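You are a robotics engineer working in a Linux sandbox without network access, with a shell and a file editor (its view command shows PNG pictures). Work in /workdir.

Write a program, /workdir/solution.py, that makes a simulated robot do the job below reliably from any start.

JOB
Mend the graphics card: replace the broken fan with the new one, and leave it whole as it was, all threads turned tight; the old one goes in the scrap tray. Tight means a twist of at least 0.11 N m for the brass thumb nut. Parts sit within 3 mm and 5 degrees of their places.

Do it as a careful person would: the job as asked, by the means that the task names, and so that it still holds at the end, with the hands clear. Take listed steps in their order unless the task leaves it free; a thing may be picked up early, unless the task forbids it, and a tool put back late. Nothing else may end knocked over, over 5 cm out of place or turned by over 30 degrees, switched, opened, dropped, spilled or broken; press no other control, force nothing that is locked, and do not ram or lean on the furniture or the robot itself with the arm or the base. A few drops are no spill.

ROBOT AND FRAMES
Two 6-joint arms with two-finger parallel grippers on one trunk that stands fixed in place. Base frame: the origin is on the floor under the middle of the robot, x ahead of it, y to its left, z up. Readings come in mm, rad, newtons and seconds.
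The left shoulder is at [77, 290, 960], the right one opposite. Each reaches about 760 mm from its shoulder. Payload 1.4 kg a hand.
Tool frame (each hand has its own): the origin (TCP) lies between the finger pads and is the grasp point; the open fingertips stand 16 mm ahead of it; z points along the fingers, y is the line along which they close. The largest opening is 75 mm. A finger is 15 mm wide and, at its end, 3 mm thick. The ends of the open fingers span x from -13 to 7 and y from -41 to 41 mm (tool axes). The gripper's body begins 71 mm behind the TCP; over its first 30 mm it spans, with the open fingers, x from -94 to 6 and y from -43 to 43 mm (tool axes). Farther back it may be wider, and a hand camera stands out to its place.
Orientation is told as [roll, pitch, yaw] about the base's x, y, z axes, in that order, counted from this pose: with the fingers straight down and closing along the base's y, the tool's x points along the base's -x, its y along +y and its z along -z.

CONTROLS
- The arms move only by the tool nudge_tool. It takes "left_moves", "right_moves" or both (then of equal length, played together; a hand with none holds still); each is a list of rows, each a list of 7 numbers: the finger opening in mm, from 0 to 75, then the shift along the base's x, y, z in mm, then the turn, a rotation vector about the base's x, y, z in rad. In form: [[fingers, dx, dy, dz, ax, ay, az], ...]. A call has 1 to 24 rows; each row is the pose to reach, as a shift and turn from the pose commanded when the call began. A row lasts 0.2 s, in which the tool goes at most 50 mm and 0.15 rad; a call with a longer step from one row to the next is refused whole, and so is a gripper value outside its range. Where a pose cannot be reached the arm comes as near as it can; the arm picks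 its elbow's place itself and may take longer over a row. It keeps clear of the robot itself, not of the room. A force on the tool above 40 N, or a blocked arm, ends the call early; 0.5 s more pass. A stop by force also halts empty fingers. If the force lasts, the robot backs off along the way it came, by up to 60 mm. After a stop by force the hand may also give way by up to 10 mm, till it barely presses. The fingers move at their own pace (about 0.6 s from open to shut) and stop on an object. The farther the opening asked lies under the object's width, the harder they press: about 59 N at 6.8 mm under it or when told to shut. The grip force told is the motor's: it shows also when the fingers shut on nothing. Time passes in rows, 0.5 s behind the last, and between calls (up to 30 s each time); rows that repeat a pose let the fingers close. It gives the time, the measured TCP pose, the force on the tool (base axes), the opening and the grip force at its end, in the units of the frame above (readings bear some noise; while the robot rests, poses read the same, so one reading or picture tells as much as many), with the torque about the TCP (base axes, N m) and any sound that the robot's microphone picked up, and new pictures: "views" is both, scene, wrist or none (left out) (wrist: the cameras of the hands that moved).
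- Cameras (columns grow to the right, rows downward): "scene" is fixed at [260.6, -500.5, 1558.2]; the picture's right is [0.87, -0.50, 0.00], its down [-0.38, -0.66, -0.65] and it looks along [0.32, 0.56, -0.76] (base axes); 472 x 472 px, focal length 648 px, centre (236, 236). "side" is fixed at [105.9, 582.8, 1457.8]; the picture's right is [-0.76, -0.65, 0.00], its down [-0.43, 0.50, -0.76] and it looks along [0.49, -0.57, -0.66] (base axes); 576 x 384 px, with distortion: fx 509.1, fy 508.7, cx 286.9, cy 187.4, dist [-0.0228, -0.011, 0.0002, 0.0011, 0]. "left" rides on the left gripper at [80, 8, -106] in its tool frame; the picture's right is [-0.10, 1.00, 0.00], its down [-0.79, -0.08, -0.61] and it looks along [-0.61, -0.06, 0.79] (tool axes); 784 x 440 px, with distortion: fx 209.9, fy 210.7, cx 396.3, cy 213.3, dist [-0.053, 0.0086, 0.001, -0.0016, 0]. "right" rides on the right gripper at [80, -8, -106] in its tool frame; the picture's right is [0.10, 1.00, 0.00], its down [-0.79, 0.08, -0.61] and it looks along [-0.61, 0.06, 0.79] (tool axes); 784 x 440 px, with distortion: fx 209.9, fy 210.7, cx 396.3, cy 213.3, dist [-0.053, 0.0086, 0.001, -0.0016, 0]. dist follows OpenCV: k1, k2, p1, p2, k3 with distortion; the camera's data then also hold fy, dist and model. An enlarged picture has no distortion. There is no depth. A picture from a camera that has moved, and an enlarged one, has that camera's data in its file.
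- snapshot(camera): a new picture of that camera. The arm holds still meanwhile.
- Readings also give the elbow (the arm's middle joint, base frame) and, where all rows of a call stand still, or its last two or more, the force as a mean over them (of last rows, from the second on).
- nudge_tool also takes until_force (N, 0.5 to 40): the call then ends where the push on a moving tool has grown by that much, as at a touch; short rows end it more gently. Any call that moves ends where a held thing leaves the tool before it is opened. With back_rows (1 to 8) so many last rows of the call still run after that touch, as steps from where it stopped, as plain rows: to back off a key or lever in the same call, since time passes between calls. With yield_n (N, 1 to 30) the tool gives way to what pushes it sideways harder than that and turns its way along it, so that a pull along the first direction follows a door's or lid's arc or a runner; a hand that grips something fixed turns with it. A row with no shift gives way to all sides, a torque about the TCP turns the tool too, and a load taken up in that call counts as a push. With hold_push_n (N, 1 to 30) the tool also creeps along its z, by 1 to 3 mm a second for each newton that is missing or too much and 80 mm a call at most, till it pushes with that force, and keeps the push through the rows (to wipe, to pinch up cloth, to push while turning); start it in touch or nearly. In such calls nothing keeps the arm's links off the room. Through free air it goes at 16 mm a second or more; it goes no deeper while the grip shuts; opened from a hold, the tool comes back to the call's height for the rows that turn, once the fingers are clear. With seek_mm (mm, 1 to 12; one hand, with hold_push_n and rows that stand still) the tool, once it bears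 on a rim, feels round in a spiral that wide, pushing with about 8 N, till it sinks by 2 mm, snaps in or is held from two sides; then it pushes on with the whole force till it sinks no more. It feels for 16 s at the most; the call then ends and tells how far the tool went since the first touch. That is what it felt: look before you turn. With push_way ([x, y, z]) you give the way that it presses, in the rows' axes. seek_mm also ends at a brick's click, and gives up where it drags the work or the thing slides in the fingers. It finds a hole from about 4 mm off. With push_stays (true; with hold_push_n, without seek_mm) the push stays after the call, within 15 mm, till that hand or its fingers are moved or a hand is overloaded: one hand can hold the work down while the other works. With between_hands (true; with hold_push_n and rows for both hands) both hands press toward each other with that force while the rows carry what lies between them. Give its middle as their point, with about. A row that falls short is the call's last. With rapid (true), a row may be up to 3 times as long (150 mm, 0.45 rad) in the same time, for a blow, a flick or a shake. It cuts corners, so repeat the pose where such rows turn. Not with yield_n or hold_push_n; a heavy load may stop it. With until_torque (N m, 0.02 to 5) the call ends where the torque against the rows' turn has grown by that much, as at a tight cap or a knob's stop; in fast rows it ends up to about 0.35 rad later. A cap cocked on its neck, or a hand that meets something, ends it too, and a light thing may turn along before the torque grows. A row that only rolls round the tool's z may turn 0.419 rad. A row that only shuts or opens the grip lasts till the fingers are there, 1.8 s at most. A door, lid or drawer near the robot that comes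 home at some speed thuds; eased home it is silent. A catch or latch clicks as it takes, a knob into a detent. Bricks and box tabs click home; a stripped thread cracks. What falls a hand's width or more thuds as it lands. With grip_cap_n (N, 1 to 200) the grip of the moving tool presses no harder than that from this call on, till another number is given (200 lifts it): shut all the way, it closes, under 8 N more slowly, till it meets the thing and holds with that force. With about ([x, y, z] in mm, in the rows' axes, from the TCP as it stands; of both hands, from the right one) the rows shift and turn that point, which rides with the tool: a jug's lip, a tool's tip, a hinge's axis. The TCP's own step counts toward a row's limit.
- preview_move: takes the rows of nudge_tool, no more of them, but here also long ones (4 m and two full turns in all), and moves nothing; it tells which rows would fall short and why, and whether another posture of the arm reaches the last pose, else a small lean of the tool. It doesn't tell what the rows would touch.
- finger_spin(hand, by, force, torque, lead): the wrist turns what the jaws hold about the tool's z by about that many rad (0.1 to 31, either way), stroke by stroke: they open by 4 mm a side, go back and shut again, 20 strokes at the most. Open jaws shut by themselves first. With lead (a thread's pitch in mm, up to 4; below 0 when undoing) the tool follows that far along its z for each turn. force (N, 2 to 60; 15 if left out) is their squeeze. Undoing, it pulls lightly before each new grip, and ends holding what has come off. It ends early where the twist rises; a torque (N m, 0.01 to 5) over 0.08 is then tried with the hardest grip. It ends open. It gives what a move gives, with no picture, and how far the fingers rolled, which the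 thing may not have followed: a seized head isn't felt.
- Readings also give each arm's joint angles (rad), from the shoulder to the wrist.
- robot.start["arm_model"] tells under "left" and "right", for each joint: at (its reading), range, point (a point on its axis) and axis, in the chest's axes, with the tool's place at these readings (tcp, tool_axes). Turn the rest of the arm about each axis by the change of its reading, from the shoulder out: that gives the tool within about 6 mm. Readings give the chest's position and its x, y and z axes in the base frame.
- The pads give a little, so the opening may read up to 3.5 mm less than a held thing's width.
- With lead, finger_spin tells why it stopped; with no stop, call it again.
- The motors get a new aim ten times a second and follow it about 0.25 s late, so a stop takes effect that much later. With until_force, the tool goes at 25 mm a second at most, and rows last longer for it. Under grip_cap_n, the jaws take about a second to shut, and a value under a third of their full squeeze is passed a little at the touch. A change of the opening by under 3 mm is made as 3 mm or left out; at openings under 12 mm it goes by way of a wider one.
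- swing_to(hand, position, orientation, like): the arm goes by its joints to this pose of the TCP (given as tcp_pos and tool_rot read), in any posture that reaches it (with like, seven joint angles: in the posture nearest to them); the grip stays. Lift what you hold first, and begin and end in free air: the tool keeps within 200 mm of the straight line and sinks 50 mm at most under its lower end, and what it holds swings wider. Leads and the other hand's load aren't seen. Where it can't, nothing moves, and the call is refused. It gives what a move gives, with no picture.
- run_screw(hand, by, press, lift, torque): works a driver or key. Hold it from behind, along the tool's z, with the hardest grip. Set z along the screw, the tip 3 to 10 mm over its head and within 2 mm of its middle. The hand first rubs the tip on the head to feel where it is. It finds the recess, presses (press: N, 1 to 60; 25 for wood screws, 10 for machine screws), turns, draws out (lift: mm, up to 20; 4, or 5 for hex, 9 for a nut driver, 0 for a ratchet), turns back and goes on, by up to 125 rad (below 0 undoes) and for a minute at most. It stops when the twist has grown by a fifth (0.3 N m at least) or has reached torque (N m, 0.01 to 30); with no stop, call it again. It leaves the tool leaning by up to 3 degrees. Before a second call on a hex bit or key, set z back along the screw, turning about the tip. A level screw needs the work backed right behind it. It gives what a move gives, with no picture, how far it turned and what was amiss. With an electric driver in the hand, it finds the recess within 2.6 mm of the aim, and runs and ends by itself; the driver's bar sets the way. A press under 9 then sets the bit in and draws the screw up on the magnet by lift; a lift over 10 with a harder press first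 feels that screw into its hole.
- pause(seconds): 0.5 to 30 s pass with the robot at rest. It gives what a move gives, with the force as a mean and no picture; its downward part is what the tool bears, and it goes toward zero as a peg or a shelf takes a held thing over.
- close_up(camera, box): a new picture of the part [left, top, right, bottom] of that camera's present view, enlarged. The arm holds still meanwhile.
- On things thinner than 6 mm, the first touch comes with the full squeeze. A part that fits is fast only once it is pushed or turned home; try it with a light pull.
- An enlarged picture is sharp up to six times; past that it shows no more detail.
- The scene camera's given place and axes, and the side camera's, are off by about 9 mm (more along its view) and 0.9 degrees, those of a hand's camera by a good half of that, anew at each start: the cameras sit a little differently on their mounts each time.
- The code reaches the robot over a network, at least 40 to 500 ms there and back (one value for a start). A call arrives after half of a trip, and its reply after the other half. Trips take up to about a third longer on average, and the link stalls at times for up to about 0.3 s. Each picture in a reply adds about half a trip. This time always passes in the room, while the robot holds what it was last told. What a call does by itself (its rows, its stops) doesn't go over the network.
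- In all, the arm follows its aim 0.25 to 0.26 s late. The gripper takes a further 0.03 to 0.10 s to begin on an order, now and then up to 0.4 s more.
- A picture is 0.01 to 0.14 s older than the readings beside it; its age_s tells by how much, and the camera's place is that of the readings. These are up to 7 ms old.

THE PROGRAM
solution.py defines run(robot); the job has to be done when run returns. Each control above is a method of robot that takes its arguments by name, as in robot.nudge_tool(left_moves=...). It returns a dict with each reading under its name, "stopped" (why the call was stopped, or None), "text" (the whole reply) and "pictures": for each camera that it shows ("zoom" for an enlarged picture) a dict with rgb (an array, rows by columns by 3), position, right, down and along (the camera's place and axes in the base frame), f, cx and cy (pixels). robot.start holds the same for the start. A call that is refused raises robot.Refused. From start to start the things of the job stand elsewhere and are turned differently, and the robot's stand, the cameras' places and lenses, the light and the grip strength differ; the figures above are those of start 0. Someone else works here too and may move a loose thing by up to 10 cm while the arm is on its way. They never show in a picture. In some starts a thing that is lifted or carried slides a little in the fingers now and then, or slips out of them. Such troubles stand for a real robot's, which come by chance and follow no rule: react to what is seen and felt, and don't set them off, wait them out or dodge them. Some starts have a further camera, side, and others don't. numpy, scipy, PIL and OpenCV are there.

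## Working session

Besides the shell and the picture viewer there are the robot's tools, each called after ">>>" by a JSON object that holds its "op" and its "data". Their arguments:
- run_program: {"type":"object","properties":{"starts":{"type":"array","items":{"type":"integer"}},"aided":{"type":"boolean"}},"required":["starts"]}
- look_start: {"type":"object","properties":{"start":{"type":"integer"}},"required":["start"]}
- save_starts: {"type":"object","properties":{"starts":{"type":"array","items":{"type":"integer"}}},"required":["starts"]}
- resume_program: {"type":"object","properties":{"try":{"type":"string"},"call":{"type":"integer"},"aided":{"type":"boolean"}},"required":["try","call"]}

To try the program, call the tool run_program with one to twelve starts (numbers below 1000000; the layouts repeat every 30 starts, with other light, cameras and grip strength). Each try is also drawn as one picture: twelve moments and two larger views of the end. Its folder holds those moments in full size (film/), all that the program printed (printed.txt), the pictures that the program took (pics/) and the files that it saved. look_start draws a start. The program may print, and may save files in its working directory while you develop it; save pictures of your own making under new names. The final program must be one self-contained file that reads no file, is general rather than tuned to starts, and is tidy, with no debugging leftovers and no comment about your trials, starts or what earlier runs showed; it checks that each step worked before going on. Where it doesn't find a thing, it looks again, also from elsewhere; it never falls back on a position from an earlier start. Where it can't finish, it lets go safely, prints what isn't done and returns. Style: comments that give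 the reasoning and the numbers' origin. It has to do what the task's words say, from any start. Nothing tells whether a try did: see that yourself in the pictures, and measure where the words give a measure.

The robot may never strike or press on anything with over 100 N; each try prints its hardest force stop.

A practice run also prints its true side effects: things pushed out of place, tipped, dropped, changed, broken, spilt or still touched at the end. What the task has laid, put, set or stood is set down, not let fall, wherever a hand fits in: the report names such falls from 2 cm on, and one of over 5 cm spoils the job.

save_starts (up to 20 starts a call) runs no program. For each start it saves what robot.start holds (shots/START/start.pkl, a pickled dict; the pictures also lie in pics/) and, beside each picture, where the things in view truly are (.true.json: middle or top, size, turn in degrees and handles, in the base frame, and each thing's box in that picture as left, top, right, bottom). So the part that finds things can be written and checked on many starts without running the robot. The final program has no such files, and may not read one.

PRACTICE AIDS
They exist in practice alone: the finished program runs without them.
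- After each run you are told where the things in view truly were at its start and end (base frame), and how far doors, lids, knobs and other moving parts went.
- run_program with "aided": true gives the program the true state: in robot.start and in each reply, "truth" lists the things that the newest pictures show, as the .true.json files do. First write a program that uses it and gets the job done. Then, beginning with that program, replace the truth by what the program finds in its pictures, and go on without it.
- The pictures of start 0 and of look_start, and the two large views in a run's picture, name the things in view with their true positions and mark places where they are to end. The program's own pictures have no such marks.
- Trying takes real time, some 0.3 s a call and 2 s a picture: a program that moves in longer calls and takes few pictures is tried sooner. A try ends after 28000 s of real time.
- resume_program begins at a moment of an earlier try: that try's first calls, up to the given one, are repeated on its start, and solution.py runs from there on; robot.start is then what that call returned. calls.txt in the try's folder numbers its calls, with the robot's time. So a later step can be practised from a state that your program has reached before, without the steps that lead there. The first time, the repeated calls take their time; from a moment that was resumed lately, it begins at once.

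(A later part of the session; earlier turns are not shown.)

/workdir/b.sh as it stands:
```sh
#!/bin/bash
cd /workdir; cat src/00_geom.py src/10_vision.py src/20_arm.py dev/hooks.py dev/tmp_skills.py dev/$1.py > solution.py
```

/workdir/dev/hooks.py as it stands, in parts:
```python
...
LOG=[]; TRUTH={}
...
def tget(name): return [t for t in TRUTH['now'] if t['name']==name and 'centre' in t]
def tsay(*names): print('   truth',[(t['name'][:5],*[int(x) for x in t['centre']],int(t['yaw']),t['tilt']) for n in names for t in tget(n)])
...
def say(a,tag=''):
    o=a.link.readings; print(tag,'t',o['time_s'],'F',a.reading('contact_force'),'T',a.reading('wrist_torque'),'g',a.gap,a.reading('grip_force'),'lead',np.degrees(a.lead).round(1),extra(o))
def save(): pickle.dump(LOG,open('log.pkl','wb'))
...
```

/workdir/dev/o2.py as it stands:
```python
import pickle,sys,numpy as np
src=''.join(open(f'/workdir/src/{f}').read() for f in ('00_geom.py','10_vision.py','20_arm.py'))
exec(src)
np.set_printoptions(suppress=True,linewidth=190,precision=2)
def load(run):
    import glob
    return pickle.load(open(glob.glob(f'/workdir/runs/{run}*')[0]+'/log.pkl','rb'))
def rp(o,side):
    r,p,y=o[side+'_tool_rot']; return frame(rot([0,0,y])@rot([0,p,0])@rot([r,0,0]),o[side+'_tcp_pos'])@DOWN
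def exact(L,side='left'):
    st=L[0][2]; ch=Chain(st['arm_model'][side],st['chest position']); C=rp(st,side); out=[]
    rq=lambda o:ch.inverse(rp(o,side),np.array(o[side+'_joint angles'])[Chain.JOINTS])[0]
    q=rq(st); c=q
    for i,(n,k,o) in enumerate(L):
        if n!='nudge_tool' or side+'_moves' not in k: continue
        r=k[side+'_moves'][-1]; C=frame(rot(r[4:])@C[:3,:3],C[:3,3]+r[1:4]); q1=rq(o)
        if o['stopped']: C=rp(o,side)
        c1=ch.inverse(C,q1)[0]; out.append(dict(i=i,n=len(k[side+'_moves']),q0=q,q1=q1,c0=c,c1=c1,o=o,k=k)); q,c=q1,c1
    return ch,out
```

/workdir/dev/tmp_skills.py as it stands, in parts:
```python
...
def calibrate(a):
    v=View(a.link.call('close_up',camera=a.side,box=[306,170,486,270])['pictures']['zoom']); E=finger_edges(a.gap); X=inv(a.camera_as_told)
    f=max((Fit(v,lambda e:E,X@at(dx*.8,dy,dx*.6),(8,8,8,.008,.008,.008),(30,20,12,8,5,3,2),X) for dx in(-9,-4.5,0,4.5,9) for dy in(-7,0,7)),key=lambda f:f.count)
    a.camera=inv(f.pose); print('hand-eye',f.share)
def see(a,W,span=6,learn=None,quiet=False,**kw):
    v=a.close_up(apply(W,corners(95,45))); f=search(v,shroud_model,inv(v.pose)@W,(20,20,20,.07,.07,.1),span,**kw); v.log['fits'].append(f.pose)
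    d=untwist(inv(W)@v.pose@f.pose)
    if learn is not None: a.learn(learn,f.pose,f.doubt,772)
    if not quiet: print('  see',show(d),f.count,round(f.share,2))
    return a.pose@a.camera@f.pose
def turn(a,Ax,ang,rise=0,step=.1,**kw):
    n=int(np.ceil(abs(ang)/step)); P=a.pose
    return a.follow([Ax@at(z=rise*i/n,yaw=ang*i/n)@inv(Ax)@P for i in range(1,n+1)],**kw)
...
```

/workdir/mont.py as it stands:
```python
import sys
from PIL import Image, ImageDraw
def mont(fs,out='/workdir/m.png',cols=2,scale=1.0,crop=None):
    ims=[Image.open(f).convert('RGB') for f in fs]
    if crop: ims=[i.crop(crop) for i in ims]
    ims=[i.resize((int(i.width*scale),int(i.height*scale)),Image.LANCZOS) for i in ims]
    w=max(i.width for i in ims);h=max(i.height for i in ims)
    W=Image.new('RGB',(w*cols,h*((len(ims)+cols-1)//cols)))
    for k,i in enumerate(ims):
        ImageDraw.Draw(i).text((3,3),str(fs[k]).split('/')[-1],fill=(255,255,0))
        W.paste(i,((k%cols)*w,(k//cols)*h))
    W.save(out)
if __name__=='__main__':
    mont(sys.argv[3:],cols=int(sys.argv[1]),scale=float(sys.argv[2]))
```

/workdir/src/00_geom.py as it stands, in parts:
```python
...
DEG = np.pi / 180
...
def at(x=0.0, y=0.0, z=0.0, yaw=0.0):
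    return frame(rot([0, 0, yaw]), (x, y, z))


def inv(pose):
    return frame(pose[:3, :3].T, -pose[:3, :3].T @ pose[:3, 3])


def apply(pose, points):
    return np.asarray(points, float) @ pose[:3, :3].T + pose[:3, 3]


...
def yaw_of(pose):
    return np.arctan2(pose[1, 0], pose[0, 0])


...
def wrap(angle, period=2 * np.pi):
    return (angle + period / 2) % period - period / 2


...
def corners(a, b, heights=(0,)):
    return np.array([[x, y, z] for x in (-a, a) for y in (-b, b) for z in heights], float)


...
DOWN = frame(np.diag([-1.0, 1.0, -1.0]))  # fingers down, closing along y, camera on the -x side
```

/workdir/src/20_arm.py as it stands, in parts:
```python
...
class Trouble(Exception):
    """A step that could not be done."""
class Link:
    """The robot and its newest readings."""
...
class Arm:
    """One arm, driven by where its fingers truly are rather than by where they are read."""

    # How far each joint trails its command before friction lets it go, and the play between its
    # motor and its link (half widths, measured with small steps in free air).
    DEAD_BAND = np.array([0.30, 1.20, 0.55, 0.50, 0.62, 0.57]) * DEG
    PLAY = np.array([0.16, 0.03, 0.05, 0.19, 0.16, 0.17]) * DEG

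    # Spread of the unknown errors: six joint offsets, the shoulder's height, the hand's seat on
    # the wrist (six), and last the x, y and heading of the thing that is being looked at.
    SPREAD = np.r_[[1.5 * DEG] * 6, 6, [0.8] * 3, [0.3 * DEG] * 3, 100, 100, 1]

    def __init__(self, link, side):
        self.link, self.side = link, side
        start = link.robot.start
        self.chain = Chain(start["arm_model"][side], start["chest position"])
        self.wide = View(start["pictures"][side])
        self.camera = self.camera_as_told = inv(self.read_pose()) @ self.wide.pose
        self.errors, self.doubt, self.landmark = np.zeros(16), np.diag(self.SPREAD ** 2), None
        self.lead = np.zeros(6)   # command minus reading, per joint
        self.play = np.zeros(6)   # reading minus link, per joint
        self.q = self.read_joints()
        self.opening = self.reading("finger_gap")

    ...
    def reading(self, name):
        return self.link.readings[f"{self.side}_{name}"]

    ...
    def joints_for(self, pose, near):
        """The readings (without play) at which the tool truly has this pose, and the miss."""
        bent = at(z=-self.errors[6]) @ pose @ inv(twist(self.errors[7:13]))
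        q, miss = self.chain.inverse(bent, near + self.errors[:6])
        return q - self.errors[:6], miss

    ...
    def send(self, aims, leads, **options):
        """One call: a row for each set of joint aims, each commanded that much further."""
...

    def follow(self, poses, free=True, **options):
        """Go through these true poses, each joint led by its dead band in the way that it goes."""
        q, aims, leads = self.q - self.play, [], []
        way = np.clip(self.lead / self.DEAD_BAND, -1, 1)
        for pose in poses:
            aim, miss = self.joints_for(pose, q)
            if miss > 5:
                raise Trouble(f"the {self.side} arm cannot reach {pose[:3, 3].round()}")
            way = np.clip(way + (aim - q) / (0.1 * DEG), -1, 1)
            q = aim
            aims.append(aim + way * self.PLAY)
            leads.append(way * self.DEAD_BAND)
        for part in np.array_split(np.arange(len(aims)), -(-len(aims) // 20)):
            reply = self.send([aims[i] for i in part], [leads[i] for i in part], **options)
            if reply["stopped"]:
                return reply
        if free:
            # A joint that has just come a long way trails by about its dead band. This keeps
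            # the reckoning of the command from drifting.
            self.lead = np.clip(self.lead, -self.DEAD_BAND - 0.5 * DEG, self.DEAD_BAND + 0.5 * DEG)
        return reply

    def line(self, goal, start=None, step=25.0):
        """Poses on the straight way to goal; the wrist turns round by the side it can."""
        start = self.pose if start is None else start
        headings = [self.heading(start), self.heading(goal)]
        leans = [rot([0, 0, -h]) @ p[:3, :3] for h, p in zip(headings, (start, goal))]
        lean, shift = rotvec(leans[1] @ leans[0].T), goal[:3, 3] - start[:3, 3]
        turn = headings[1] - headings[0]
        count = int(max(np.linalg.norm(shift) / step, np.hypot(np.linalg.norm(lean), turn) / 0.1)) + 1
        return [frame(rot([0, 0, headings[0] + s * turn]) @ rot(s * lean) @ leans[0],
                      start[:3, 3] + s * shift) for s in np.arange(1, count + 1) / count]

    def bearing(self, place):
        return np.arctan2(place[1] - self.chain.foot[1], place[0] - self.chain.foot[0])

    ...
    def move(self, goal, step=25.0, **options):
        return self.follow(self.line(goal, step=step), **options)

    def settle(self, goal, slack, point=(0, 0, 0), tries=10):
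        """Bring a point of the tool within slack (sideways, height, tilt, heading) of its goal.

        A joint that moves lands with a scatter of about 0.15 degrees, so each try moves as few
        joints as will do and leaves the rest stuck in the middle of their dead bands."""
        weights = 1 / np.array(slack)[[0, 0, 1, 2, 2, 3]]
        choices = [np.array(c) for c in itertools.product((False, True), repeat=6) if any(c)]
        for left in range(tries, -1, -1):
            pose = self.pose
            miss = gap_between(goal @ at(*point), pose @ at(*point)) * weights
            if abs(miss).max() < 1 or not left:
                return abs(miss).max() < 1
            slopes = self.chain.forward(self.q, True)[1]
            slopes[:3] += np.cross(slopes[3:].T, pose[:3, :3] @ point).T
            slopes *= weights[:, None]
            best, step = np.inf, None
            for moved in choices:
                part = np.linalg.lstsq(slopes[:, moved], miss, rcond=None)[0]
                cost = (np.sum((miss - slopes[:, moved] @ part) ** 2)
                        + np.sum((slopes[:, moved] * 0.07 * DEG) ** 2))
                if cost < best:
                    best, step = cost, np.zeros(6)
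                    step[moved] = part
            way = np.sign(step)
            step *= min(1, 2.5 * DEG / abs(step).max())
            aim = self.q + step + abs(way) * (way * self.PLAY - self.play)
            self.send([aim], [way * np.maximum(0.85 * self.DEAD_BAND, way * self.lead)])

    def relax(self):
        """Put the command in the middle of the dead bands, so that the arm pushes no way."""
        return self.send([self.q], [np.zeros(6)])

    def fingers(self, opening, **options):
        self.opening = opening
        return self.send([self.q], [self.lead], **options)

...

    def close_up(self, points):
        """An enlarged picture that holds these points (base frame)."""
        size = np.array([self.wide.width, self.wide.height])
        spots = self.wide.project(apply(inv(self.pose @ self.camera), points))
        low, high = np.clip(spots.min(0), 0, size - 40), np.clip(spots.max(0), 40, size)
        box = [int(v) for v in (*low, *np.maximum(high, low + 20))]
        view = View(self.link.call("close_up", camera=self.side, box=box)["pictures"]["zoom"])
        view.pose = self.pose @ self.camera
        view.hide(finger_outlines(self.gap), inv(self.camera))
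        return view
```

```bash
cd /workdir; python3 - <<'E'
s=open('src/20_arm.py').read()
old=s[s.index('    def follow(self'):s.index('    def line(self')]
new='''    def follow(self, poses, **options):
        """Go through these true poses, each joint led by its dead band in the way that it goes."""
        q, aims, leads = self.q - self.play, [], []
        way = np.clip(self.lead / self.DEAD_BAND, -1, 1)
        for pose in poses:
            aim, miss = self.joints_for(pose, q)
            if miss > 5:
                raise Trouble(f"the {self.side} arm cannot reach {pose[:3, 3].round()}")
            way = np.clip(way + (aim - q) / (0.1 * DEG), -1, 1)
            q = aim
            aims.append(aim + way * self.PLAY)
            leads.append(way * self.DEAD_BAND + self.BIAS)
        if len(aims) > 1:  # two more rows let the joints come to rest before they are read
            aims, leads = aims + aims[-1:] * 2, leads + leads[-1:] * 2
        for first in range(0, len(aims), 21):
            reply = self.send(aims[first:first + 21], leads[first:first + 21], **options)
            if reply["stopped"]:
                break
        return reply

'''
s=s.replace(old,new)
s=s.replace('''    DEAD_BAND = np.array([0.30, 1.20, 0.55, 0.50, 0.62, 0.57]) * DEG
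''','''    DEAD_BAND = np.array([0.32, 1.24, 0.66, 0.6, 0.72, 0.76]) * DEG
    BIAS = np.array([0.08, -0.1, -0.04, 0.04, 0.02, 0.02]) * DEG
''')
s=s.replace('''[way * np.maximum(0.85 * self.DEAD_BAND, way * self.lead)])''','''[self.BIAS + way * np.maximum(0.9 * self.DEAD_BAND, way * (self.lead - self.BIAS))])''')
s=s.replace('''return self.send([self.q], [np.zeros(6)])''','''return self.send([self.q], [self.BIAS])''')
open('src/20_arm.py','w').write(s)
import pickle
L=pickle.load(open('runs/012_start14/log.pkl','rb'))
for n,k,o in L[:6]:
    if n=='close_up': print({a:(b.tolist() if hasattr(b,'tolist') else b) for a,b in o['pictures']['zoom'].items() if a!='rgb'}); break
E
cat > dev/e7.py <<'E'
FINE=(.7,1.5,1*DEG,2*DEG)
def run(robot):
    L=Link(robot); TRUTH['now']=robot.start['truth']; LOG.append(('start',{},robot.start)); a=Arm(L,'left')
    sh=tget('fan shroud')[0]; psi=np.radians(sh['yaw']); W=at(*sh['centre'][:2],772,psi)
    try:
        a.move(at(300,420,900)@DOWN); calibrate(a)
        y0=a.bearing(W[:3,3])-psi; card=object()
        for k,(u,z,dy) in enumerate([(0,110,0),(-50,60,-1.5),(50,60,1.5),(67,50,-1.3)]):
            a.move(W@at(u,0,z,y0+dy)@DOWN)
            W=see(a,W,32,card,turns=(-.07,0,.07),lifts=(-12,0,12),step=3,quiet=True) if k==0 else see(a,W,10,card,lifts=(-4,0,4),quiet=True)
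        for u in(67,-67):
            a.opening=32; y0=a.bearing(apply(W,[u,0,0]))-yaw_of(W)
            a.move(W@at(u,0,50,y0-1.3)@DOWN); W=see(a,W,quiet=True)
            for k in range(20):
                G=lambda:W@at(u,0,22+k*.4,y0-1.3)@DOWN
                a.move(G())
                W=see(a,W,turns=(-.05,0,.05),quiet=True); n=len(LOG); ok=a.settle(G(),FINE); n=len(LOG)-n; a.relax(); a.fingers(0); P0=a.pose
                o=turn(a,W@at(u),2.6,.4); P1=a.pose
                a.follow([at(z=5)@a.pose]); lift=a.pose[2,3]-P1[2,3]; print(f'{k} {ok} {n} rise {P1[2,3]-P0[2,3]:.1f} lift {lift:.1f}',a.reading('contact_force'),end='')
                W=see(a,W,turns=(-.05,0,.05),quiet=True); tsay('brass thumb nut')
                nz=max(t['centre'][2] for t in tget('brass thumb nut'))
                if nz>785 and lift>2.5:
                    a.follow([at(z=4*i)@a.pose for i in range(1,7)]); say(a,'up'); a.close_up(apply(W@at(u),corners(20,20,(0,45)))); tsay('brass thumb nut','fan shroud'); break
                a.move(P1); a.relax(); a.fingers(32); a.move(at(z=10)@a.pose); turn(a,W@at(u),-2.6)
            break
    finally: save()
E
./b.sh e7
```

```text
{'position': [219.6, 427.2, 1005.9], 'right': [0.0956, 0.9954, -0.0061], 'down': [0.7951, -0.0728, 0.6021], 'along': [0.5989, -0.0624, -0.7985], 'f': 902.4, 'cx': 392.3, 'cy': 192.7, 'age_s': 0.027}
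```

>>> {"op": "run_program", "data": {"starts": [14], "aided": true}}

```text
start 14: the program ran to its end; ended at 353 s after 258 calls; force stops 0; side effects: gpu nut1 is still touched; picture: runs/013_start14/film.png
truly, at the start (base frame, mm): graphics card middle [384.0, 259.0, 760.0], turned -75.0 degrees; blue fan middle [381.0, 278.0, 764.0], turned -75.0 degrees; new fan middle [506.0, 125.0, 745.0], turned 113.0 degrees; fan shroud middle [389.0, 251.0, 763.0], turned -75.0 degrees; brass thumb nut middle [371.0, 316.0, 780.0], turned -75.0 degrees; brass thumb nut middle [406.0, 187.0, 780.0], turned -75.0 degrees; broken fan middle [396.0, 224.0, 764.0], turned -75.0 degrees; scrap tray top [375.0, -44.0, 744.0], turned 5.0 degrees; scrap tray middle [375.0, -44.0, 753.0], turned 5.0 degrees
truly, at the end (base frame, mm): graphics card middle [382.0, 256.0, 760.0], turned -76.0 degrees; blue fan middle [380.0, 276.0, 764.0], turned -76.0 degrees; new fan middle [506.0, 125.0, 745.0], turned 113.0 degrees; fan shroud middle [387.0, 249.0, 763.0], turned -76.0 degrees; brass thumb nut middle [371.0, 314.0, 780.0], turned -76.0 degrees; brass thumb nut middle [400.0, 186.0, 810.0], turned 10.0 degrees; broken fan middle [394.0, 222.0, 764.0], turned -76.0 degrees; scrap tray top [375.0, -44.0, 744.0], turned 5.0 degrees; scrap tray middle [375.0, -44.0, 753.0], turned 5.0 degrees; leaflet middle [781.0, 115.0, 873.0], turned -83.0 degrees
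hand-eye 0.9090909090909091
0 True 2 rise 0.5 lift 0.3 [-1.4, 0.1, -5.9]   truth [('brass', 371, 316, 780, -75, 0), ('brass', 406, 187, 781, 74, 0)]
1 True 3 rise 0.7 lift 0.3 [0.9, 0.4, -6.3]   truth [('brass', 371, 316, 780, -75, 0), ('brass', 406, 186, 781, -138, 0)]
2 True 0 rise 0.7 lift 0.1 [1.3, -0.7, -6.5]   truth [('brass', 371, 316, 780, -75, 0), ('brass', 405, 186, 781, 11, 0)]
3 True 2 rise 0.3 lift 0.2 [3.4, -1.2, -6.2]   truth [('brass', 371, 316, 780, -75, 0), ('brass', 405, 186, 782, 160, 0)]
4 True 3 rise 0.5 lift 0.0 [-1.5, 0.5, -6.1]   truth [('brass', 371, 316, 780, -76, 0), ('brass', 404, 186, 782, -51, 0)]
5 True 6 rise 0.6 lift 0.0 [1.1, -0.4, -5.7]   truth [('brass', 371, 315, 780, -76, 0), ('brass', 404, 185, 782, 99, 0)]
6 True 2 rise 0.7 lift 0.4 [-1.0, -0.4, -6.4]   truth [('brass', 371, 315, 780, -76, 0), ('brass', 404, 185, 783, -111, 0)]
7 True 3 rise 0.4 lift 0.3 [-0.4, -0.8, -5.3]   truth [('brass', 371, 315, 780, -75, 0), ('brass', 405, 185, 783, 39, 0)]
8 True 4 rise 0.7 lift 0.0 [1.0, -1.2, -5.4]   truth [('brass', 371, 315, 780, -75, 0), ('brass', 405, 185, 783, -171, 0)]
9 True 3 rise 0.4 lift 0.1 [0.5, -1.0, -6.2]   truth [('brass', 371, 314, 780, -76, 0), ('brass', 404, 185, 783, -22, 0)]
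10 True 2 rise 0.2 lift 0.0 [0.2, 0.4, -5.7]   truth [('brass', 371, 314, 780, -76, 0), ('brass', 404, 184, 784, 128, 0)]
11 True 1 rise 0.6 lift 0.0 [0.6, -1.0, -6.6]   truth [('brass', 371, 314, 780, -76, 0), ('brass', 404, 184, 784, -82, 0)]
12 True 0 rise 0.2 lift 0.2 [3.4, -1.2, -5.7]   truth [('brass', 371, 314, 780, -76, 0), ('brass', 404, 184, 784, 68, 0)]
13 True 3 rise 0.7 lift -0.0 [-1.8, 0.2, -5.8]   truth [('brass', 371, 314, 780, -76, 0), ('brass', 404, 184, 785, -142, 0)]
14 True 4 rise 0.1 lift 3.0 [-0.8, -0.9, -2.8]   truth [('brass', 371, 314, 780, -76, 0), ('brass', 402, 184, 788, 8, 0)]
up t 352.7 F [-0.5, -0.3, -3.3] T [-0.06, -0.05, -0.04] g 14.3 49.8 lead [-0.2 -1.3 -1.3  0.9  0.7  0.6] 
   truth [('brass', 371, 314, 780, -76, 0), ('brass', 400, 185, 810, 10, 1), ('fan s', 387, 249, 763, -76, 0)]
```

```bash
cd /workdir; ls runs/013_start14/pics | tail -3; F=$(ls runs/013_start14/pics/*.png | tail -2); python3 mont.py 1 1.4 $F
```

```text
292_zoom.png
294_zoom.json
294_zoom.png
```

View /workdir/m.png

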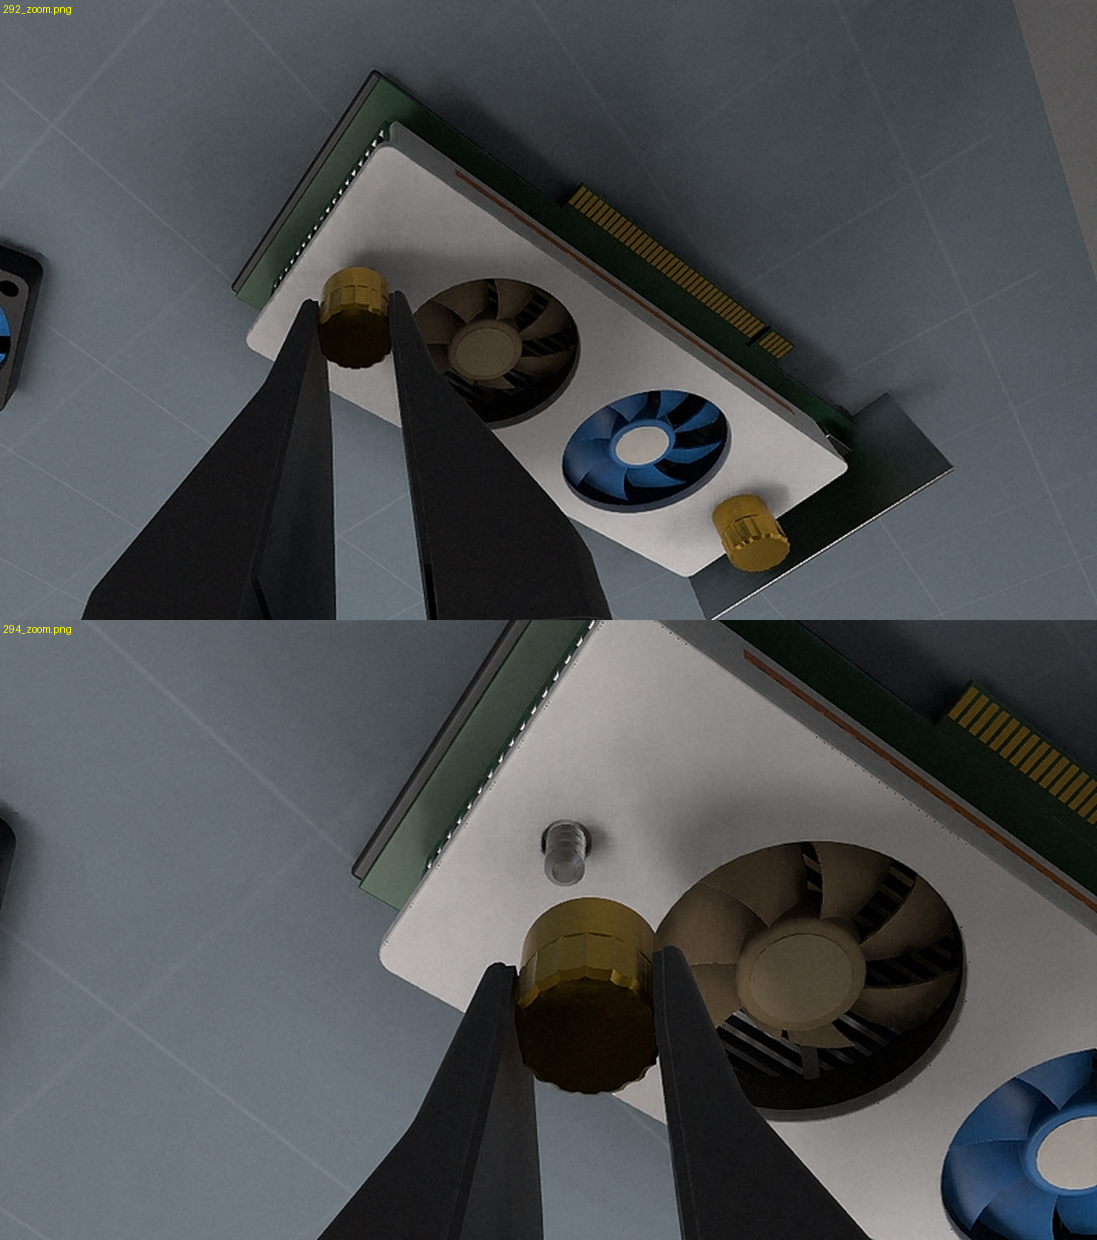

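```bash
cd /workdir; cat >> dev/hooks.py <<'E'
CK={}
def ck(name,**state):
    CK[name]=(len([1 for l in LOG if l[0]!='start']),pickle.dumps({k:({x:y for x,y in v.__dict__.items() if x not in('link','chain','wide','landmark')} if isinstance(v,Arm) else v) for k,v in state.items()}))
    print('CHECKPOINT',name,CK[name][0]); pickle.dump(CK,open('ck.pkl','wb'))
E
cat > dev/e8.py <<'E'
FINE=(.7,1.5,1*DEG,2*DEG)
def run(robot):
    L=Link(robot); TRUTH['now']=robot.start['truth']; LOG.append(('start',{},robot.start)); a=Arm(L,'left')
    sh=tget('fan shroud')[0]; psi=np.radians(sh['yaw']); W=at(*sh['centre'][:2],772,psi)
    try:
        a.move(at(300,420,900)@DOWN); calibrate(a)
        y0=a.bearing(W[:3,3])-psi; card=object()
        for k,(u,z,dy) in enumerate([(0,110,0),(-50,60,-1.5),(50,60,1.5),(67,50,-1.3)]):
            a.move(W@at(u,0,z,y0+dy)@DOWN)
            W=see(a,W,32,card,turns=(-.07,0,.07),lifts=(-12,0,12),step=3,quiet=True) if k==0 else see(a,W,10,card,lifts=(-4,0,4),quiet=True)
        S=3.4
        for u,spot in((67,(300,400)),(-67,(300,450))):
            a.opening=32; y0=a.bearing(apply(W,[u,0,0]))-yaw_of(W)
            a.move(W@at(u,0,50,y0-S/2)@DOWN); W=see(a,W,quiet=True); s=''
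            for k in range(20):
                G=lambda:W@at(u,0,22+k*.43,y0-S/2)@DOWN
                a.move(G())
                W=see(a,W,turns=(-.05,0,.05),quiet=True); n=len(LOG); ok=a.settle(G(),FINE); n=len(LOG)-n; a.relax(); a.fingers(0); P0=a.pose
                o=turn(a,W@at(u),S,.43,step=.13); P1=a.pose
                if k>=9:
                    a.follow([at(z=5)@a.pose]); lift=a.pose[2,3]-P1[2,3]; s+=f' lift {lift:.1f}'
                    if lift>2: break
                    a.move(P1)
                s+=f' {n}'
                a.relax(); a.fingers(32); a.move(at(z=10)@a.pose); turn(a,W@at(u),-S,step=.13)
            print(k,s); a.follow([at(z=4*i)@a.pose for i in range(1,7)]); a.close_up(apply(W@at(u),corners(20,20,(0,45))));  tsay('brass thumb nut','fan shroud')
            G=at(*spot,740+22,a.bearing(spot))@DOWN; a.move(at(z=70)@G); a.close_up(apply(a.pose,corners(20,20,(0,25)))); a.move(at(z=8)@G); a.move(at(z=-1)@G,step=2); a.relax(); say(a,'down'); a.fingers(32); a.move(at(z=25)@G)
            a.close_up(apply(at(*spot,740),corners(20,20,(0,20)))); a.move(at(z=80)@G); tsay('brass thumb nut')
        ck('nuts_off',a=a,W=W)
        a.opening=75; yaw=wrap(a.bearing(W[:3,3])-yaw_of(W),np.pi); yaw=a.bearing(W[:3,3])-yaw_of(W)-yaw
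        for dy in(0,np.pi/2):
            a.move(W@at(0,0,50,wrap(yaw+dy,2*np.pi))@DOWN) if abs(wrap(yaw_of(W)+yaw+dy-a.bearing(W[:3,3])))<1.9 else a.move(W@at(0,0,50,yaw-dy)@DOWN); W=see(a,W)
            for u in(67,-67): a.close_up(apply(W@at(u),corners(15,15,(0,10))))
        a.move(W@at(0,0,40,yaw)@DOWN); a.move(W@at(0,0,22,yaw)@DOWN); W=see(a,W); a.settle(W@at(0,0,22,yaw)@DOWN,FINE); a.move(W@at(0,0,4,yaw)@DOWN,step=4); W=see(a,W); print(a.settle(W@at(0,0,4,yaw)@DOWN,FINE)); a.relax(); a.fingers(0); say(a,'grip'); W=see(a,W)
        H=inv(a.pose)@W
        a.follow([at(z=2.5*i)@a.pose for i in range(1,19)]); say(a,'lifted'); tsay('fan shroud','graphics card'); see(a,a.pose@H)
        a.move(at(z=30)@a.pose); G=at(410,440,759,yaw_of(W))@inv(H); a.move(at(z=80)@G); a.move(at(z=8)@G); a.move(at(z=-1)@G,step=2); a.relax(); a.fingers(75); a.move(at(z=80)@G); tsay('fan shroud','graphics card')
        ck('shroud_off',a=a,W=W)
        def tour():
            y0=a.bearing(W[:3,3])-yaw_of(W)
            for u,z,dy in[(0,50,0),(28,30,-1.57),(28,30,0),(28,30,1.57)]:
                a.move(W@at(u,0,z,y0+dy)@DOWN); a.close_up(apply(W,corners(105,50,(-30,10)))); a.close_up(apply(W@at(35),corners(42,32,(-13,0))))
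        tour()
        F=W@at(28,0,-3); a.opening=66; a.move(F@at(0,0,35,yaw)@DOWN); a.move(F@at(0,0,8,yaw)@DOWN,step=5); a.settle(F@at(0,0,8,yaw)@DOWN,FINE); a.relax(); a.fingers(0); say(a,'fan'); a.close_up(apply(F,corners(35,35,(-10,0))))
        H=inv(a.pose)@F; a.follow([at(z=2.5*i)@a.pose for i in range(1,12)]); say(a,'lifted'); tsay('broken fan','graphics card'); a.close_up(apply(F,corners(35,35,(-10,30))))
        a.move(at(z=40)@a.pose); G=at(280,130,750,yaw_of(W))@inv(H); a.move(at(z=80)@G); a.move(at(z=8)@G); a.move(at(z=-1)@G,step=2); a.relax(); a.fingers(75); a.move(at(z=30)@G); a.close_up(apply(G@H,corners(32,32,(-10,0)))); a.move(at(z=80)@G); tsay('broken fan','graphics card')
        tour(); ck('fan_off',a=a,W=W)
    finally: save()
E
./b.sh e8
```

```text
(no output)
```

>>> {"op": "run_program", "data": {"starts": [14], "aided": true}}

```text
start 14: the program ran to its end; ended at 669 s after 441 calls; force stops 0; side effects: none; picture: runs/014_start14/film.png
truly, at the start (base frame, mm): graphics card middle [384.0, 259.0, 760.0], turned -75.0 degrees; blue fan middle [381.0, 278.0, 764.0], turned -75.0 degrees; new fan middle [506.0, 125.0, 745.0], turned 113.0 degrees; fan shroud middle [389.0, 251.0, 763.0], turned -75.0 degrees; brass thumb nut middle [371.0, 316.0, 780.0], turned -75.0 degrees; brass thumb nut middle [406.0, 187.0, 780.0], turned -75.0 degrees; broken fan middle [396.0, 224.0, 764.0], turned -75.0 degrees; scrap tray top [375.0, -44.0, 744.0], turned 5.0 degrees; scrap tray middle [375.0, -44.0, 753.0], turned 5.0 degrees
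truly, at the end (base frame, mm): graphics card middle [381.0, 257.0, 760.0], turned -75.0 degrees; blue fan middle [379.0, 276.0, 764.0], turned -75.0 degrees; new fan middle [506.0, 125.0, 745.0], turned 113.0 degrees; fan shroud middle [395.0, 434.0, 766.0], turned -74.0 degrees; brass thumb nut middle [293.0, 447.0, 748.0], turned 30.0 degrees; brass thumb nut middle [294.0, 397.0, 748.0], turned 43.0 degrees; broken fan middle [469.0, 270.0, 745.0], turned -74.0 degrees; scrap tray top [375.0, -44.0, 744.0], turned 5.0 degrees; scrap tray middle [375.0, -44.0, 753.0], turned 5.0 degrees; leaflet middle [781.0, 115.0, 873.0], turned -83.0 degrees
hand-eye 0.9090909090909091
11  3 4 4 3 4 4 2 3 3 lift 0.3 2 lift 0.0 1 lift 3.5
   truth [('brass', 371, 315, 780, -74, 0), ('brass', 404, 187, 811, 100, 1), ('fan s', 389, 251, 763, -74, 0)]
down t 290.3 F [0.3, -0.8, -0.1] T [0.02, -0.02, -0.03] g 14.3 50.0 lead [ 0.  -0.1  0.  -0.1  0.   0.1] 
   truth [('brass', 371, 315, 780, -74, 0), ('brass', 294, 397, 748, 43, 0)]
11  4 1 2 2 2 6 6 1 2 lift 0.3 1 lift 0.6 2 lift 5.2
   truth [('brass', 368, 317, 815, 99, 1), ('brass', 294, 397, 748, 43, 0), ('fan s', 388, 252, 763, -74, 0)]
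down t 561.6 F [-1.3, -0.7, 1.5] T [0.08, -0.1, -0.01] g 14.6 50.0 lead [ 0.2 -0.  -0.1 -0.   0.1  0. ] 
   truth [('brass', 293, 447, 748, 30, 0), ('brass', 294, 397, 748, 43, 0)]
CHECKPOINT nuts_off 370
  see [ 1.3  0.8  0.4  0.  -0.3 -0.1] 300 1.0
  see [-0.3  0.8  0.2  0.1  0.   0.2] 227 1.0
  see [-0.6 -1.6  0.1 -0.3  0.1 -0.3] 297 0.99
  see [ 0.7  1.2 -0.2  0.4 -0.1  0.3] 273 0.91
True
grip t 585.8 F [-2.7, 1.1, 1.0] T [-0.02, 0.02, 0.02] g 58.5 50.1 lead [-0.  -0.1 -0.1 -0.1  0.1 -0.1] 
  see [-1.2  0.   0.1 -0.1  0.3  0.1] 221 0.87
lifted t 590.5 F [0.6, -0.1, -4.0] T [-0.06, -0.05, 0.06] g 58.5 50.2 lead [ 0.  -1.8 -0.3  0.2  0.3 -0.1] 
   truth [('fan s', 388, 253, 807, -74, 1), ('graph', 383, 260, 760, -74, 0)]
  see [ 0.   0.  -0.1 -0.  -0.   0. ] 190 0.75
   truth [('fan s', 395, 436, 767, -74, 13), ('graph', 383, 260, 760, -74, 0)]
CHECKPOINT shroud_off 397
fan t 631.8 F [-1.2, -0.5, 0.0] T [-0.05, -0.05, 0.01] g 49.0 50.4 lead [ 0.1 -0.  -0.1  0.1 -0.  -0. ] 
lifted t 635.0 F [-0.8, 0.3, -3.4] T [-0.05, -0.02, 0.03] g 49.0 49.8 lead [-0.  -1.6 -0.8  0.4 -0.  -0.1] 
   truth [('broke', 393, 227, 790, -74, 1), ('graph', 383, 260, 760, -74, 0)]
   truth [('broke', 469, 270, 745, -74, 0), ('graph', 381, 257, 760, -75, 0)]
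CHECKPOINT fan_off 441
```

```bash
cd /workdir; ls runs/014_start14/pics/*.png | tail -30 | xargs -n1 basename | tr '\n' ' '
```

```text
412_zoom.png 415_zoom.png 416_zoom.png 417_zoom.png 419_zoom.png 420_zoom.png 421_zoom.png 425_zoom.png 428_zoom.png 432_zoom.png 434_zoom.png 443_zoom.png 444_zoom.png 447_zoom.png 448_zoom.png 450_zoom.png 451_zoom.png 453_zoom.png 454_zoom.png 461_zoom.png 463_zoom.png 474_zoom.png 477_zoom.png 478_zoom.png 480_zoom.png 481_zoom.png 483_zoom.png 484_zoom.png 486_zoom.png 487_zoom.png 
```

```bash
cd /workdir; ls -l --time-style=full-iso runs/014_start14/ | head -20; python3 - <<'E'
exec(open('/workdir/dev/o2.py').read())
L=load('014')
for i,(n,k,o) in enumerate(L):
    if 385<i<428:
        t=[(x['name'][:5],*[int(v) for v in x['centre']],x['tilt']) for x in o.get('truth',[]) if x['name'] in('fan shroud','broken fan')]
        if n=='nudge_tool': print(i,len(k['left_moves']),o['time_s'],o['left_tcp_pos'],np.round(o['left_tool_rot'],2),o['left_contact_force'],o['left_finger_gap'],t,o['stopped'] or '',[l for l in o['text'].split('\n') if not l.startswith(('left','right','chest','time'))] or '')
E
```

```text
total 73252
-rw-r--r-- 1 agent agent     9832 1970-01-01 00:00:00.000000000 +0000 calls.txt
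-rw-r--r-- 1 agent agent     9611 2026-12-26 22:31:22.611248624 +0000 ck.pkl
drwxr-xr-x 2 agent agent     4096 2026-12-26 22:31:55.451250009 +0000 film
-rw-r--r-- 1 agent agent  1062684 1970-01-01 00:00:00.000000000 +0000 film.png
-rw-r--r-- 1 agent agent 73874561 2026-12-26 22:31:22.759248631 +0000 log.pkl
drwxr-xr-x 2 agent agent     4096 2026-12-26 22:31:22.594699645 +0000 pics
-rw-r--r-- 1 agent agent     1816 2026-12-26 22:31:22.607248624 +0000 printed.txt
-rw-r--r-- 1 agent agent    32394 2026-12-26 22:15:30.391681507 +0000 solution.py
386 1 584.3 [389.8, 253.5, 774.6] [-0.02  0.02 -1.29] [-0.3, -0.4, -0.3] 75.0 [('fan s', 388, 252, 763, 0), ('broke', 395, 226, 764, 0)]  
387 1 585.8 [388.1, 252.4, 774.5] [-0.02  0.03 -1.29] [-2.7, 1.1, 1.0] 58.5 [('fan s', 389, 253, 763, 0), ('broke', 396, 226, 764, 0)]  
389 20 590.5 [387.7, 253.2, 818.9] [-0.03  0.03 -1.29] [0.6, -0.1, -4.0] 58.5 [('fan s', 388, 253, 807, 1), ('broke', 396, 226, 764, 0)]  
391 4 592.0 [388.7, 252.6, 850.2] [-0.03  0.03 -1.29] [0.2, -0.2, -2.9] 58.5 [('fan s', 389, 253, 838, 0), ('broke', 396, 226, 764, 0)]  
392 10 594.5 [402.2, 435.0, 838.1] [-0.04  0.01 -1.29] [-6.2, -2.5, -0.2] 58.5 [('fan s', 403, 438, 827, 1), ('broke', 396, 226, 764, 0)]  
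393 5 596.1 [395.4, 432.9, 779.1] [-0.08  0.01 -1.29] [-1.1, 1.4, 10.8] 58.5 [('fan s', 395, 435, 767, 12), ('broke', 396, 226, 764, 0)]  
394 13 599.3 [395.9, 433.4, 778.2] [-0.07  0.02 -1.29] [-2.3, -0.2, 16.1] 58.5 [('fan s', 396, 436, 767, 12), ('broke', 396, 226, 764, 0)]  
395 1 600.0 [395.7, 433.7, 779.3] [-0.07  0.02 -1.28] [-1.0, -0.5, 2.3] 58.5 [('fan s', 396, 436, 767, 12), ('broke', 396, 226, 764, 0)]  
396 1 601.0 [395.6, 433.6, 779.4] [-0.07  0.02 -1.28] [-2.5, 0.1, 0.9] 75.0 [('fan s', 395, 436, 767, 13), ('broke', 396, 226, 764, 0)]  
397 5 602.5 [404.1, 434.3, 842.3] [-0.03  0.01 -1.29] [-0.6, 2.2, -2.9] 75.0 [('fan s', 395, 436, 767, 13), ('broke', 396, 226, 764, 0)]  
398 14 605.9 [391.1, 254.5, 822.0] [ 0.03  0.03 -0.13] [-3.1, 1.4, 0.4] 75.0 [('fan s', 395, 436, 767, 13), ('broke', 396, 226, 764, 0)]  
401 18 610.2 [394.9, 226.6, 800.4] [-0.03  0.03 -1.71] [5.2, -1.5, -1.7] 75.0 [('fan s', 395, 436, 767, 13), ('broke', 396, 226, 764, 0)]  
404 19 614.8 [395.4, 229.1, 801.1] [ 0.02  0.04 -0.13] [-2.9, 0.7, 0.2] 75.0 [('fan s', 395, 436, 767, 13), ('broke', 396, 226, 764, 0)]  
407 18 619.1 [396.2, 227.4, 800.0] [ 0.03 -0.01  1.44] [4.9, -1.3, -2.3] 75.0 [('fan s', 395, 436, 767, 13), ('broke', 396, 226, 764, 0)]  
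410 22 624.3 [395.3, 227.0, 802.7] [ 0.01  0.04 -0.59] [4.9, -1.2, -1.6] 66.1 [('fan s', 395, 436, 767, 13), ('broke', 396, 226, 764, 0)]  
411 9 626.6 [396.4, 227.6, 803.7] [-0.01  0.04 -1.28] [5.7, -0.8, -1.2] 66.1 [('fan s', 395, 436, 767, 13), ('broke', 396, 226, 764, 0)]  
412 8 628.8 [395.1, 228.2, 775.9] [-0.02  0.04 -1.29] [0.1, -0.6, 2.7] 66.1 [('fan s', 395, 436, 767, 13), ('broke', 396, 226, 764, 0)]  
413 1 629.6 [396.1, 228.0, 776.5] [-0.01  0.04 -1.28] [0.8, -0.8, -0.6] 66.1 [('fan s', 395, 436, 767, 13), ('broke', 396, 226, 764, 0)]  
414 1 630.3 [396.4, 228.2, 776.6] [-0.01  0.04 -1.28] [0.5, 0.1, -1.3] 66.1 [('fan s', 395, 436, 767, 13), ('broke', 396, 226, 764, 0)]  
415 1 631.8 [395.9, 228.1, 776.6] [-0.01  0.04 -1.28] [-1.2, -0.5, 0.0] 49.0 [('fan s', 395, 436, 767, 13), ('broke', 397, 226, 764, 0)]  
417 13 635.0 [392.9, 228.4, 803.1] [-0.02  0.05 -1.28] [-0.8, 0.3, -3.4] 49.0 [('fan s', 395, 436, 767, 13), ('broke', 393, 227, 790, 1)]  
419 4 636.5 [394.2, 228.4, 846.6] [-0.01  0.04 -1.28] [-0.2, 0.8, -2.8] 49.0 [('fan s', 395, 436, 767, 13), ('broke', 395, 226, 834, 0)]  
420 9 637.6 [351.9, 194.1, 843.5] [-0.01  0.04 -1.29] [4.4, -3.0, -1.1] 49.0 [('fan s', 395, 436, 767, 13), ('broke', 352, 191, 831, 0)]  
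421 9 640.0 [357.7, 204.4, 782.4] [ 0.03  0.09 -1.28] [3.3, -0.2, 11.1] 49.0 [('fan s', 395, 436, 767, 13), ('broke', 359, 204, 770, 4)]  
422 23 645.2 [414.4, 240.6, 786.5] [ 0.05  0.07 -1.28] [6.4, 0.5, 2.3] 49.0 [('fan s', 395, 436, 767, 13), ('broke', 416, 241, 775, 4)]  
423 21 650.0 [399.2, 224.0, 781.3] [ 0.11  0.06 -1.28] [8.3, 3.7, 0.9] 49.0 [('fan s', 395, 436, 767, 13), ('broke', 403, 225, 770, 7)]  
424 17 653.9 [391.8, 212.2, 780.6] [ 0.16  0.07 -1.28] [7.8, 5.7, 9.4] 49.0 [('fan s', 394, 432, 766, 13), ('broke', 397, 213, 770, 10)]  
425 4 655.3 [469.2, 269.8, 792.1] [ 0.16  0.05 -1.26] [-5.8, 1.8, 2.1] 49.0 [('fan s', 395, 434, 766, 13), ('broke', 471, 270, 781, 10)]  
426 1 656.2 [469.8, 271.8, 791.3] [ 0.16  0.06 -1.27] [-6.0, 0.0, 0.5] 75.0 [('fan s', 395, 434, 766, 13), ('broke', 469, 270, 745, 0)]  
427 13 659.4 [349.1, 195.8, 795.9] [-0.01  0.05 -1.28] [4.4, -1.7, -1.7] 75.0 [('fan s', 395, 434, 766, 13), ('broke', 469, 270, 745, 0)]  
```

View /workdir/runs/014_start14/film.png

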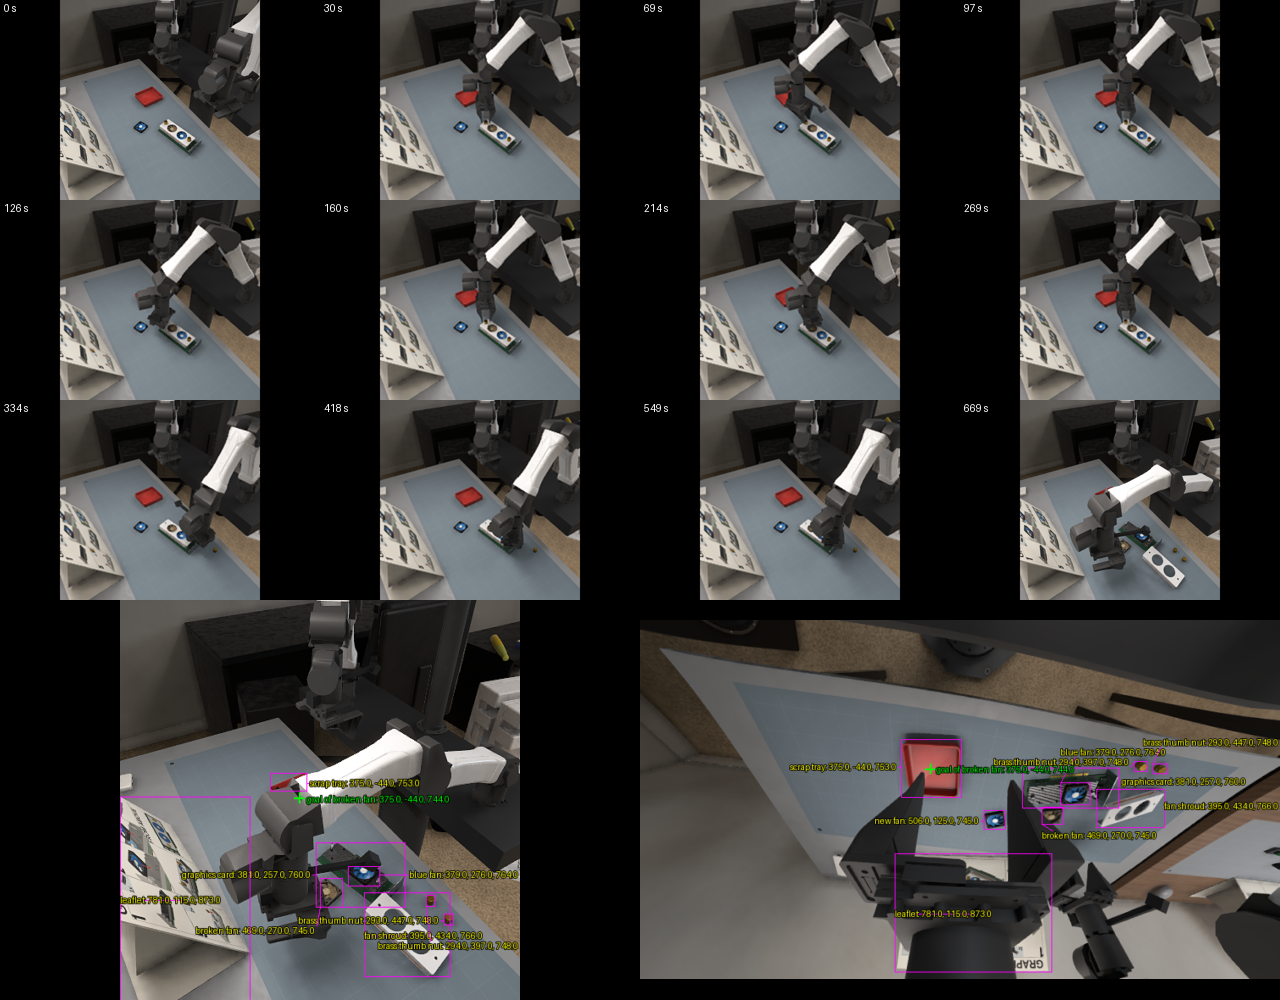

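```bash
cd /workdir; python3 - <<'E'
exec(open('/workdir/dev/o2.py').read())
L=load('014')
for i in (420,421):
    print(L[i][2]['text']); print(L[i][2].keys()); print(np.round(L[i][1]['left_moves'],2))
E
cd runs/014_start14/pics; python3 /workdir/mont.py 2 1.0 477_zoom.png 478_zoom.png 481_zoom.png 484_zoom.png 461_zoom.png 463_zoom.png
```

```text
time_s: 637.6
left_tcp_pos: [351.9, 194.1, 843.5]
left_tool_rot: [-0.012, 0.042, -1.286]
left_contact_force: [4.4, -3.0, -1.1]
left_wrist_torque: [0.08, 0.03, -0.05]
left_finger_gap: 49.0
left_grip_force: 49.9
left_joint angles: [0.464, 0.412, 0.0, 1.895, 0.873, 1.593, -0.822]
left_elbow: [172.0, 244.1, 1201.9]
left hand out of reach, approached as far as the arm can: row 3 (row 3: the arm would meet the other arm; short by 12.0 mm and 0.0 rad)
right_tcp_pos: [269.1, 13.8, 958.8]
right_tool_rot: [0.007, 0.009, 0.016]
right_contact_force: [-0.3, 0.6, 0.5]
right_wrist_torque: [0.0, -0.02, -0.03]
right_finger_gap: 75.0
right_grip_force: 0.1
right_joint angles: [0.888, 0.522, 0.0, 1.25, 1.37, 1.56, 0.874]
right_elbow: [155.0, -181.9, 1189.0]
left joints allow a turn about the tool's z of: [0.0, -2.967]
chest position: [0.1, -0.0, 960.0]
chest axes: [[1.0, 0.0, 0.0], [0.0, 1.0, 0.0], [0.0, 0.0, 1.0]]
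dict_keys(['stopped', 'text', 'time_s', 'left_tcp_pos', 'left_tool_rot', 'left_contact_force', 'left_wrist_torque', 'left_finger_gap', 'left_grip_force', 'left_joint angles', 'left_elbow', 'left hand out of reach, approached as far as the arm can', 'right_tcp_pos', 'right_tool_rot', 'right_contact_force', 'right_wrist_torque', 'right_finger_gap', 'right_grip_force', 'right_joint angles', 'right_elbow', "left joints allow a turn about the tool's z of", 'chest position', 'chest axes', 'truth', 'pictures'])
[[   0.    -20.59  -17.02   -4.22   -0.01   -0.01    0.01]
 [   0.    -38.55  -31.16   -5.76   -0.01   -0.01    0.01]
 [   0.    -56.59  -45.31   -7.28   -0.02   -0.01    0.01]
 [   0.    -74.25  -58.71   -8.61   -0.02   -0.01    0.01]
 [   0.    -91.87  -72.08   -9.92   -0.02   -0.01    0.01]
 [   0.   -109.46  -85.46  -11.21   -0.02   -0.01    0.01]
 [   0.   -127.02  -98.85  -12.49   -0.02   -0.01    0.01]
 [   0.   -127.02  -98.85  -12.49   -0.02   -0.01    0.01]
 [   0.   -127.02  -98.85  -12.49   -0.02   -0.01    0.01]]
time_s: 640.0
left_tcp_pos: [357.7, 204.4, 782.4]
left_tool_rot: [0.033, 0.087, -1.276]
left_contact_force: [3.3, -0.2, 11.1]
left_mean force: [3.25, 0.65, 10.52]
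left_wrist_torque: [-0.09, -0.24, -0.05]
left_finger_gap: 49.0
left_grip_force: 49.8
left_joint angles: [0.459, 0.553, 0.0, 1.981, 0.646, 1.656, -0.817]
left_elbow: [202.2, 229.9, 1185.0]
right_tcp_pos: [269.1, 13.8, 958.8]
right_tool_rot: [0.007, 0.009, 0.016]
right_contact_force: [0.5, -0.1, -0.2]
right_mean force: [-0.04, 0.13, -0.34]
right_wrist_torque: [0.01, -0.01, -0.01]
right_finger_gap: 75.0
right_grip_force: 0.1
right_joint angles: [0.888, 0.522, 0.0, 1.25, 1.37, 1.56, 0.874]
right_elbow: [155.9, -182.0, 1189.1]
left joints allow a turn about the tool's z of: [1.222, -2.967]
chest position: [-0.0, -0.1, 960.0]
chest axes: [[1.0, 0.0, 0.0002], [0.0, 1.0, 0.0001], [-0.0002, -0.0001, 1.0]]
dict_keys(['stopped', 'text', 'time_s', 'left_tcp_pos', 'left_tool_rot', 'left_contact_force', 'left_mean force', 'left_wrist_torque', 'left_finger_gap', 'left_grip_force', 'left_joint angles', 'left_elbow', 'right_tcp_pos', 'right_tool_rot', 'right_contact_force', 'right_mean force', 'right_wrist_torque', 'right_finger_gap', 'right_grip_force', 'right_joint angles', 'right_elbow', "left joints allow a turn about the tool's z of", 'chest position', 'chest axes', 'truth', 'pictures'])
[[  0.    33.27  22.4   -6.03   0.     0.01  -0.  ]
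 [  0.    64.05  49.95 -12.88   0.01   0.02  -0.  ]
 [  0.    47.7   42.44 -32.23   0.02   0.04  -0.  ]
 [  0.    34.27  33.26 -44.78   0.03   0.04  -0.  ]
 [  0.    20.86  24.07 -57.36   0.03   0.03  -0.  ]
 [  0.     7.49  14.86 -69.97   0.03   0.03  -0.  ]
 [  0.    -5.87   5.64 -82.61   0.03   0.03   0.  ]
 [  0.    -5.87   5.64 -82.61   0.03   0.03   0.  ]
 [  0.    -5.87   5.64 -82.61   0.03   0.03   0.  ]]
```

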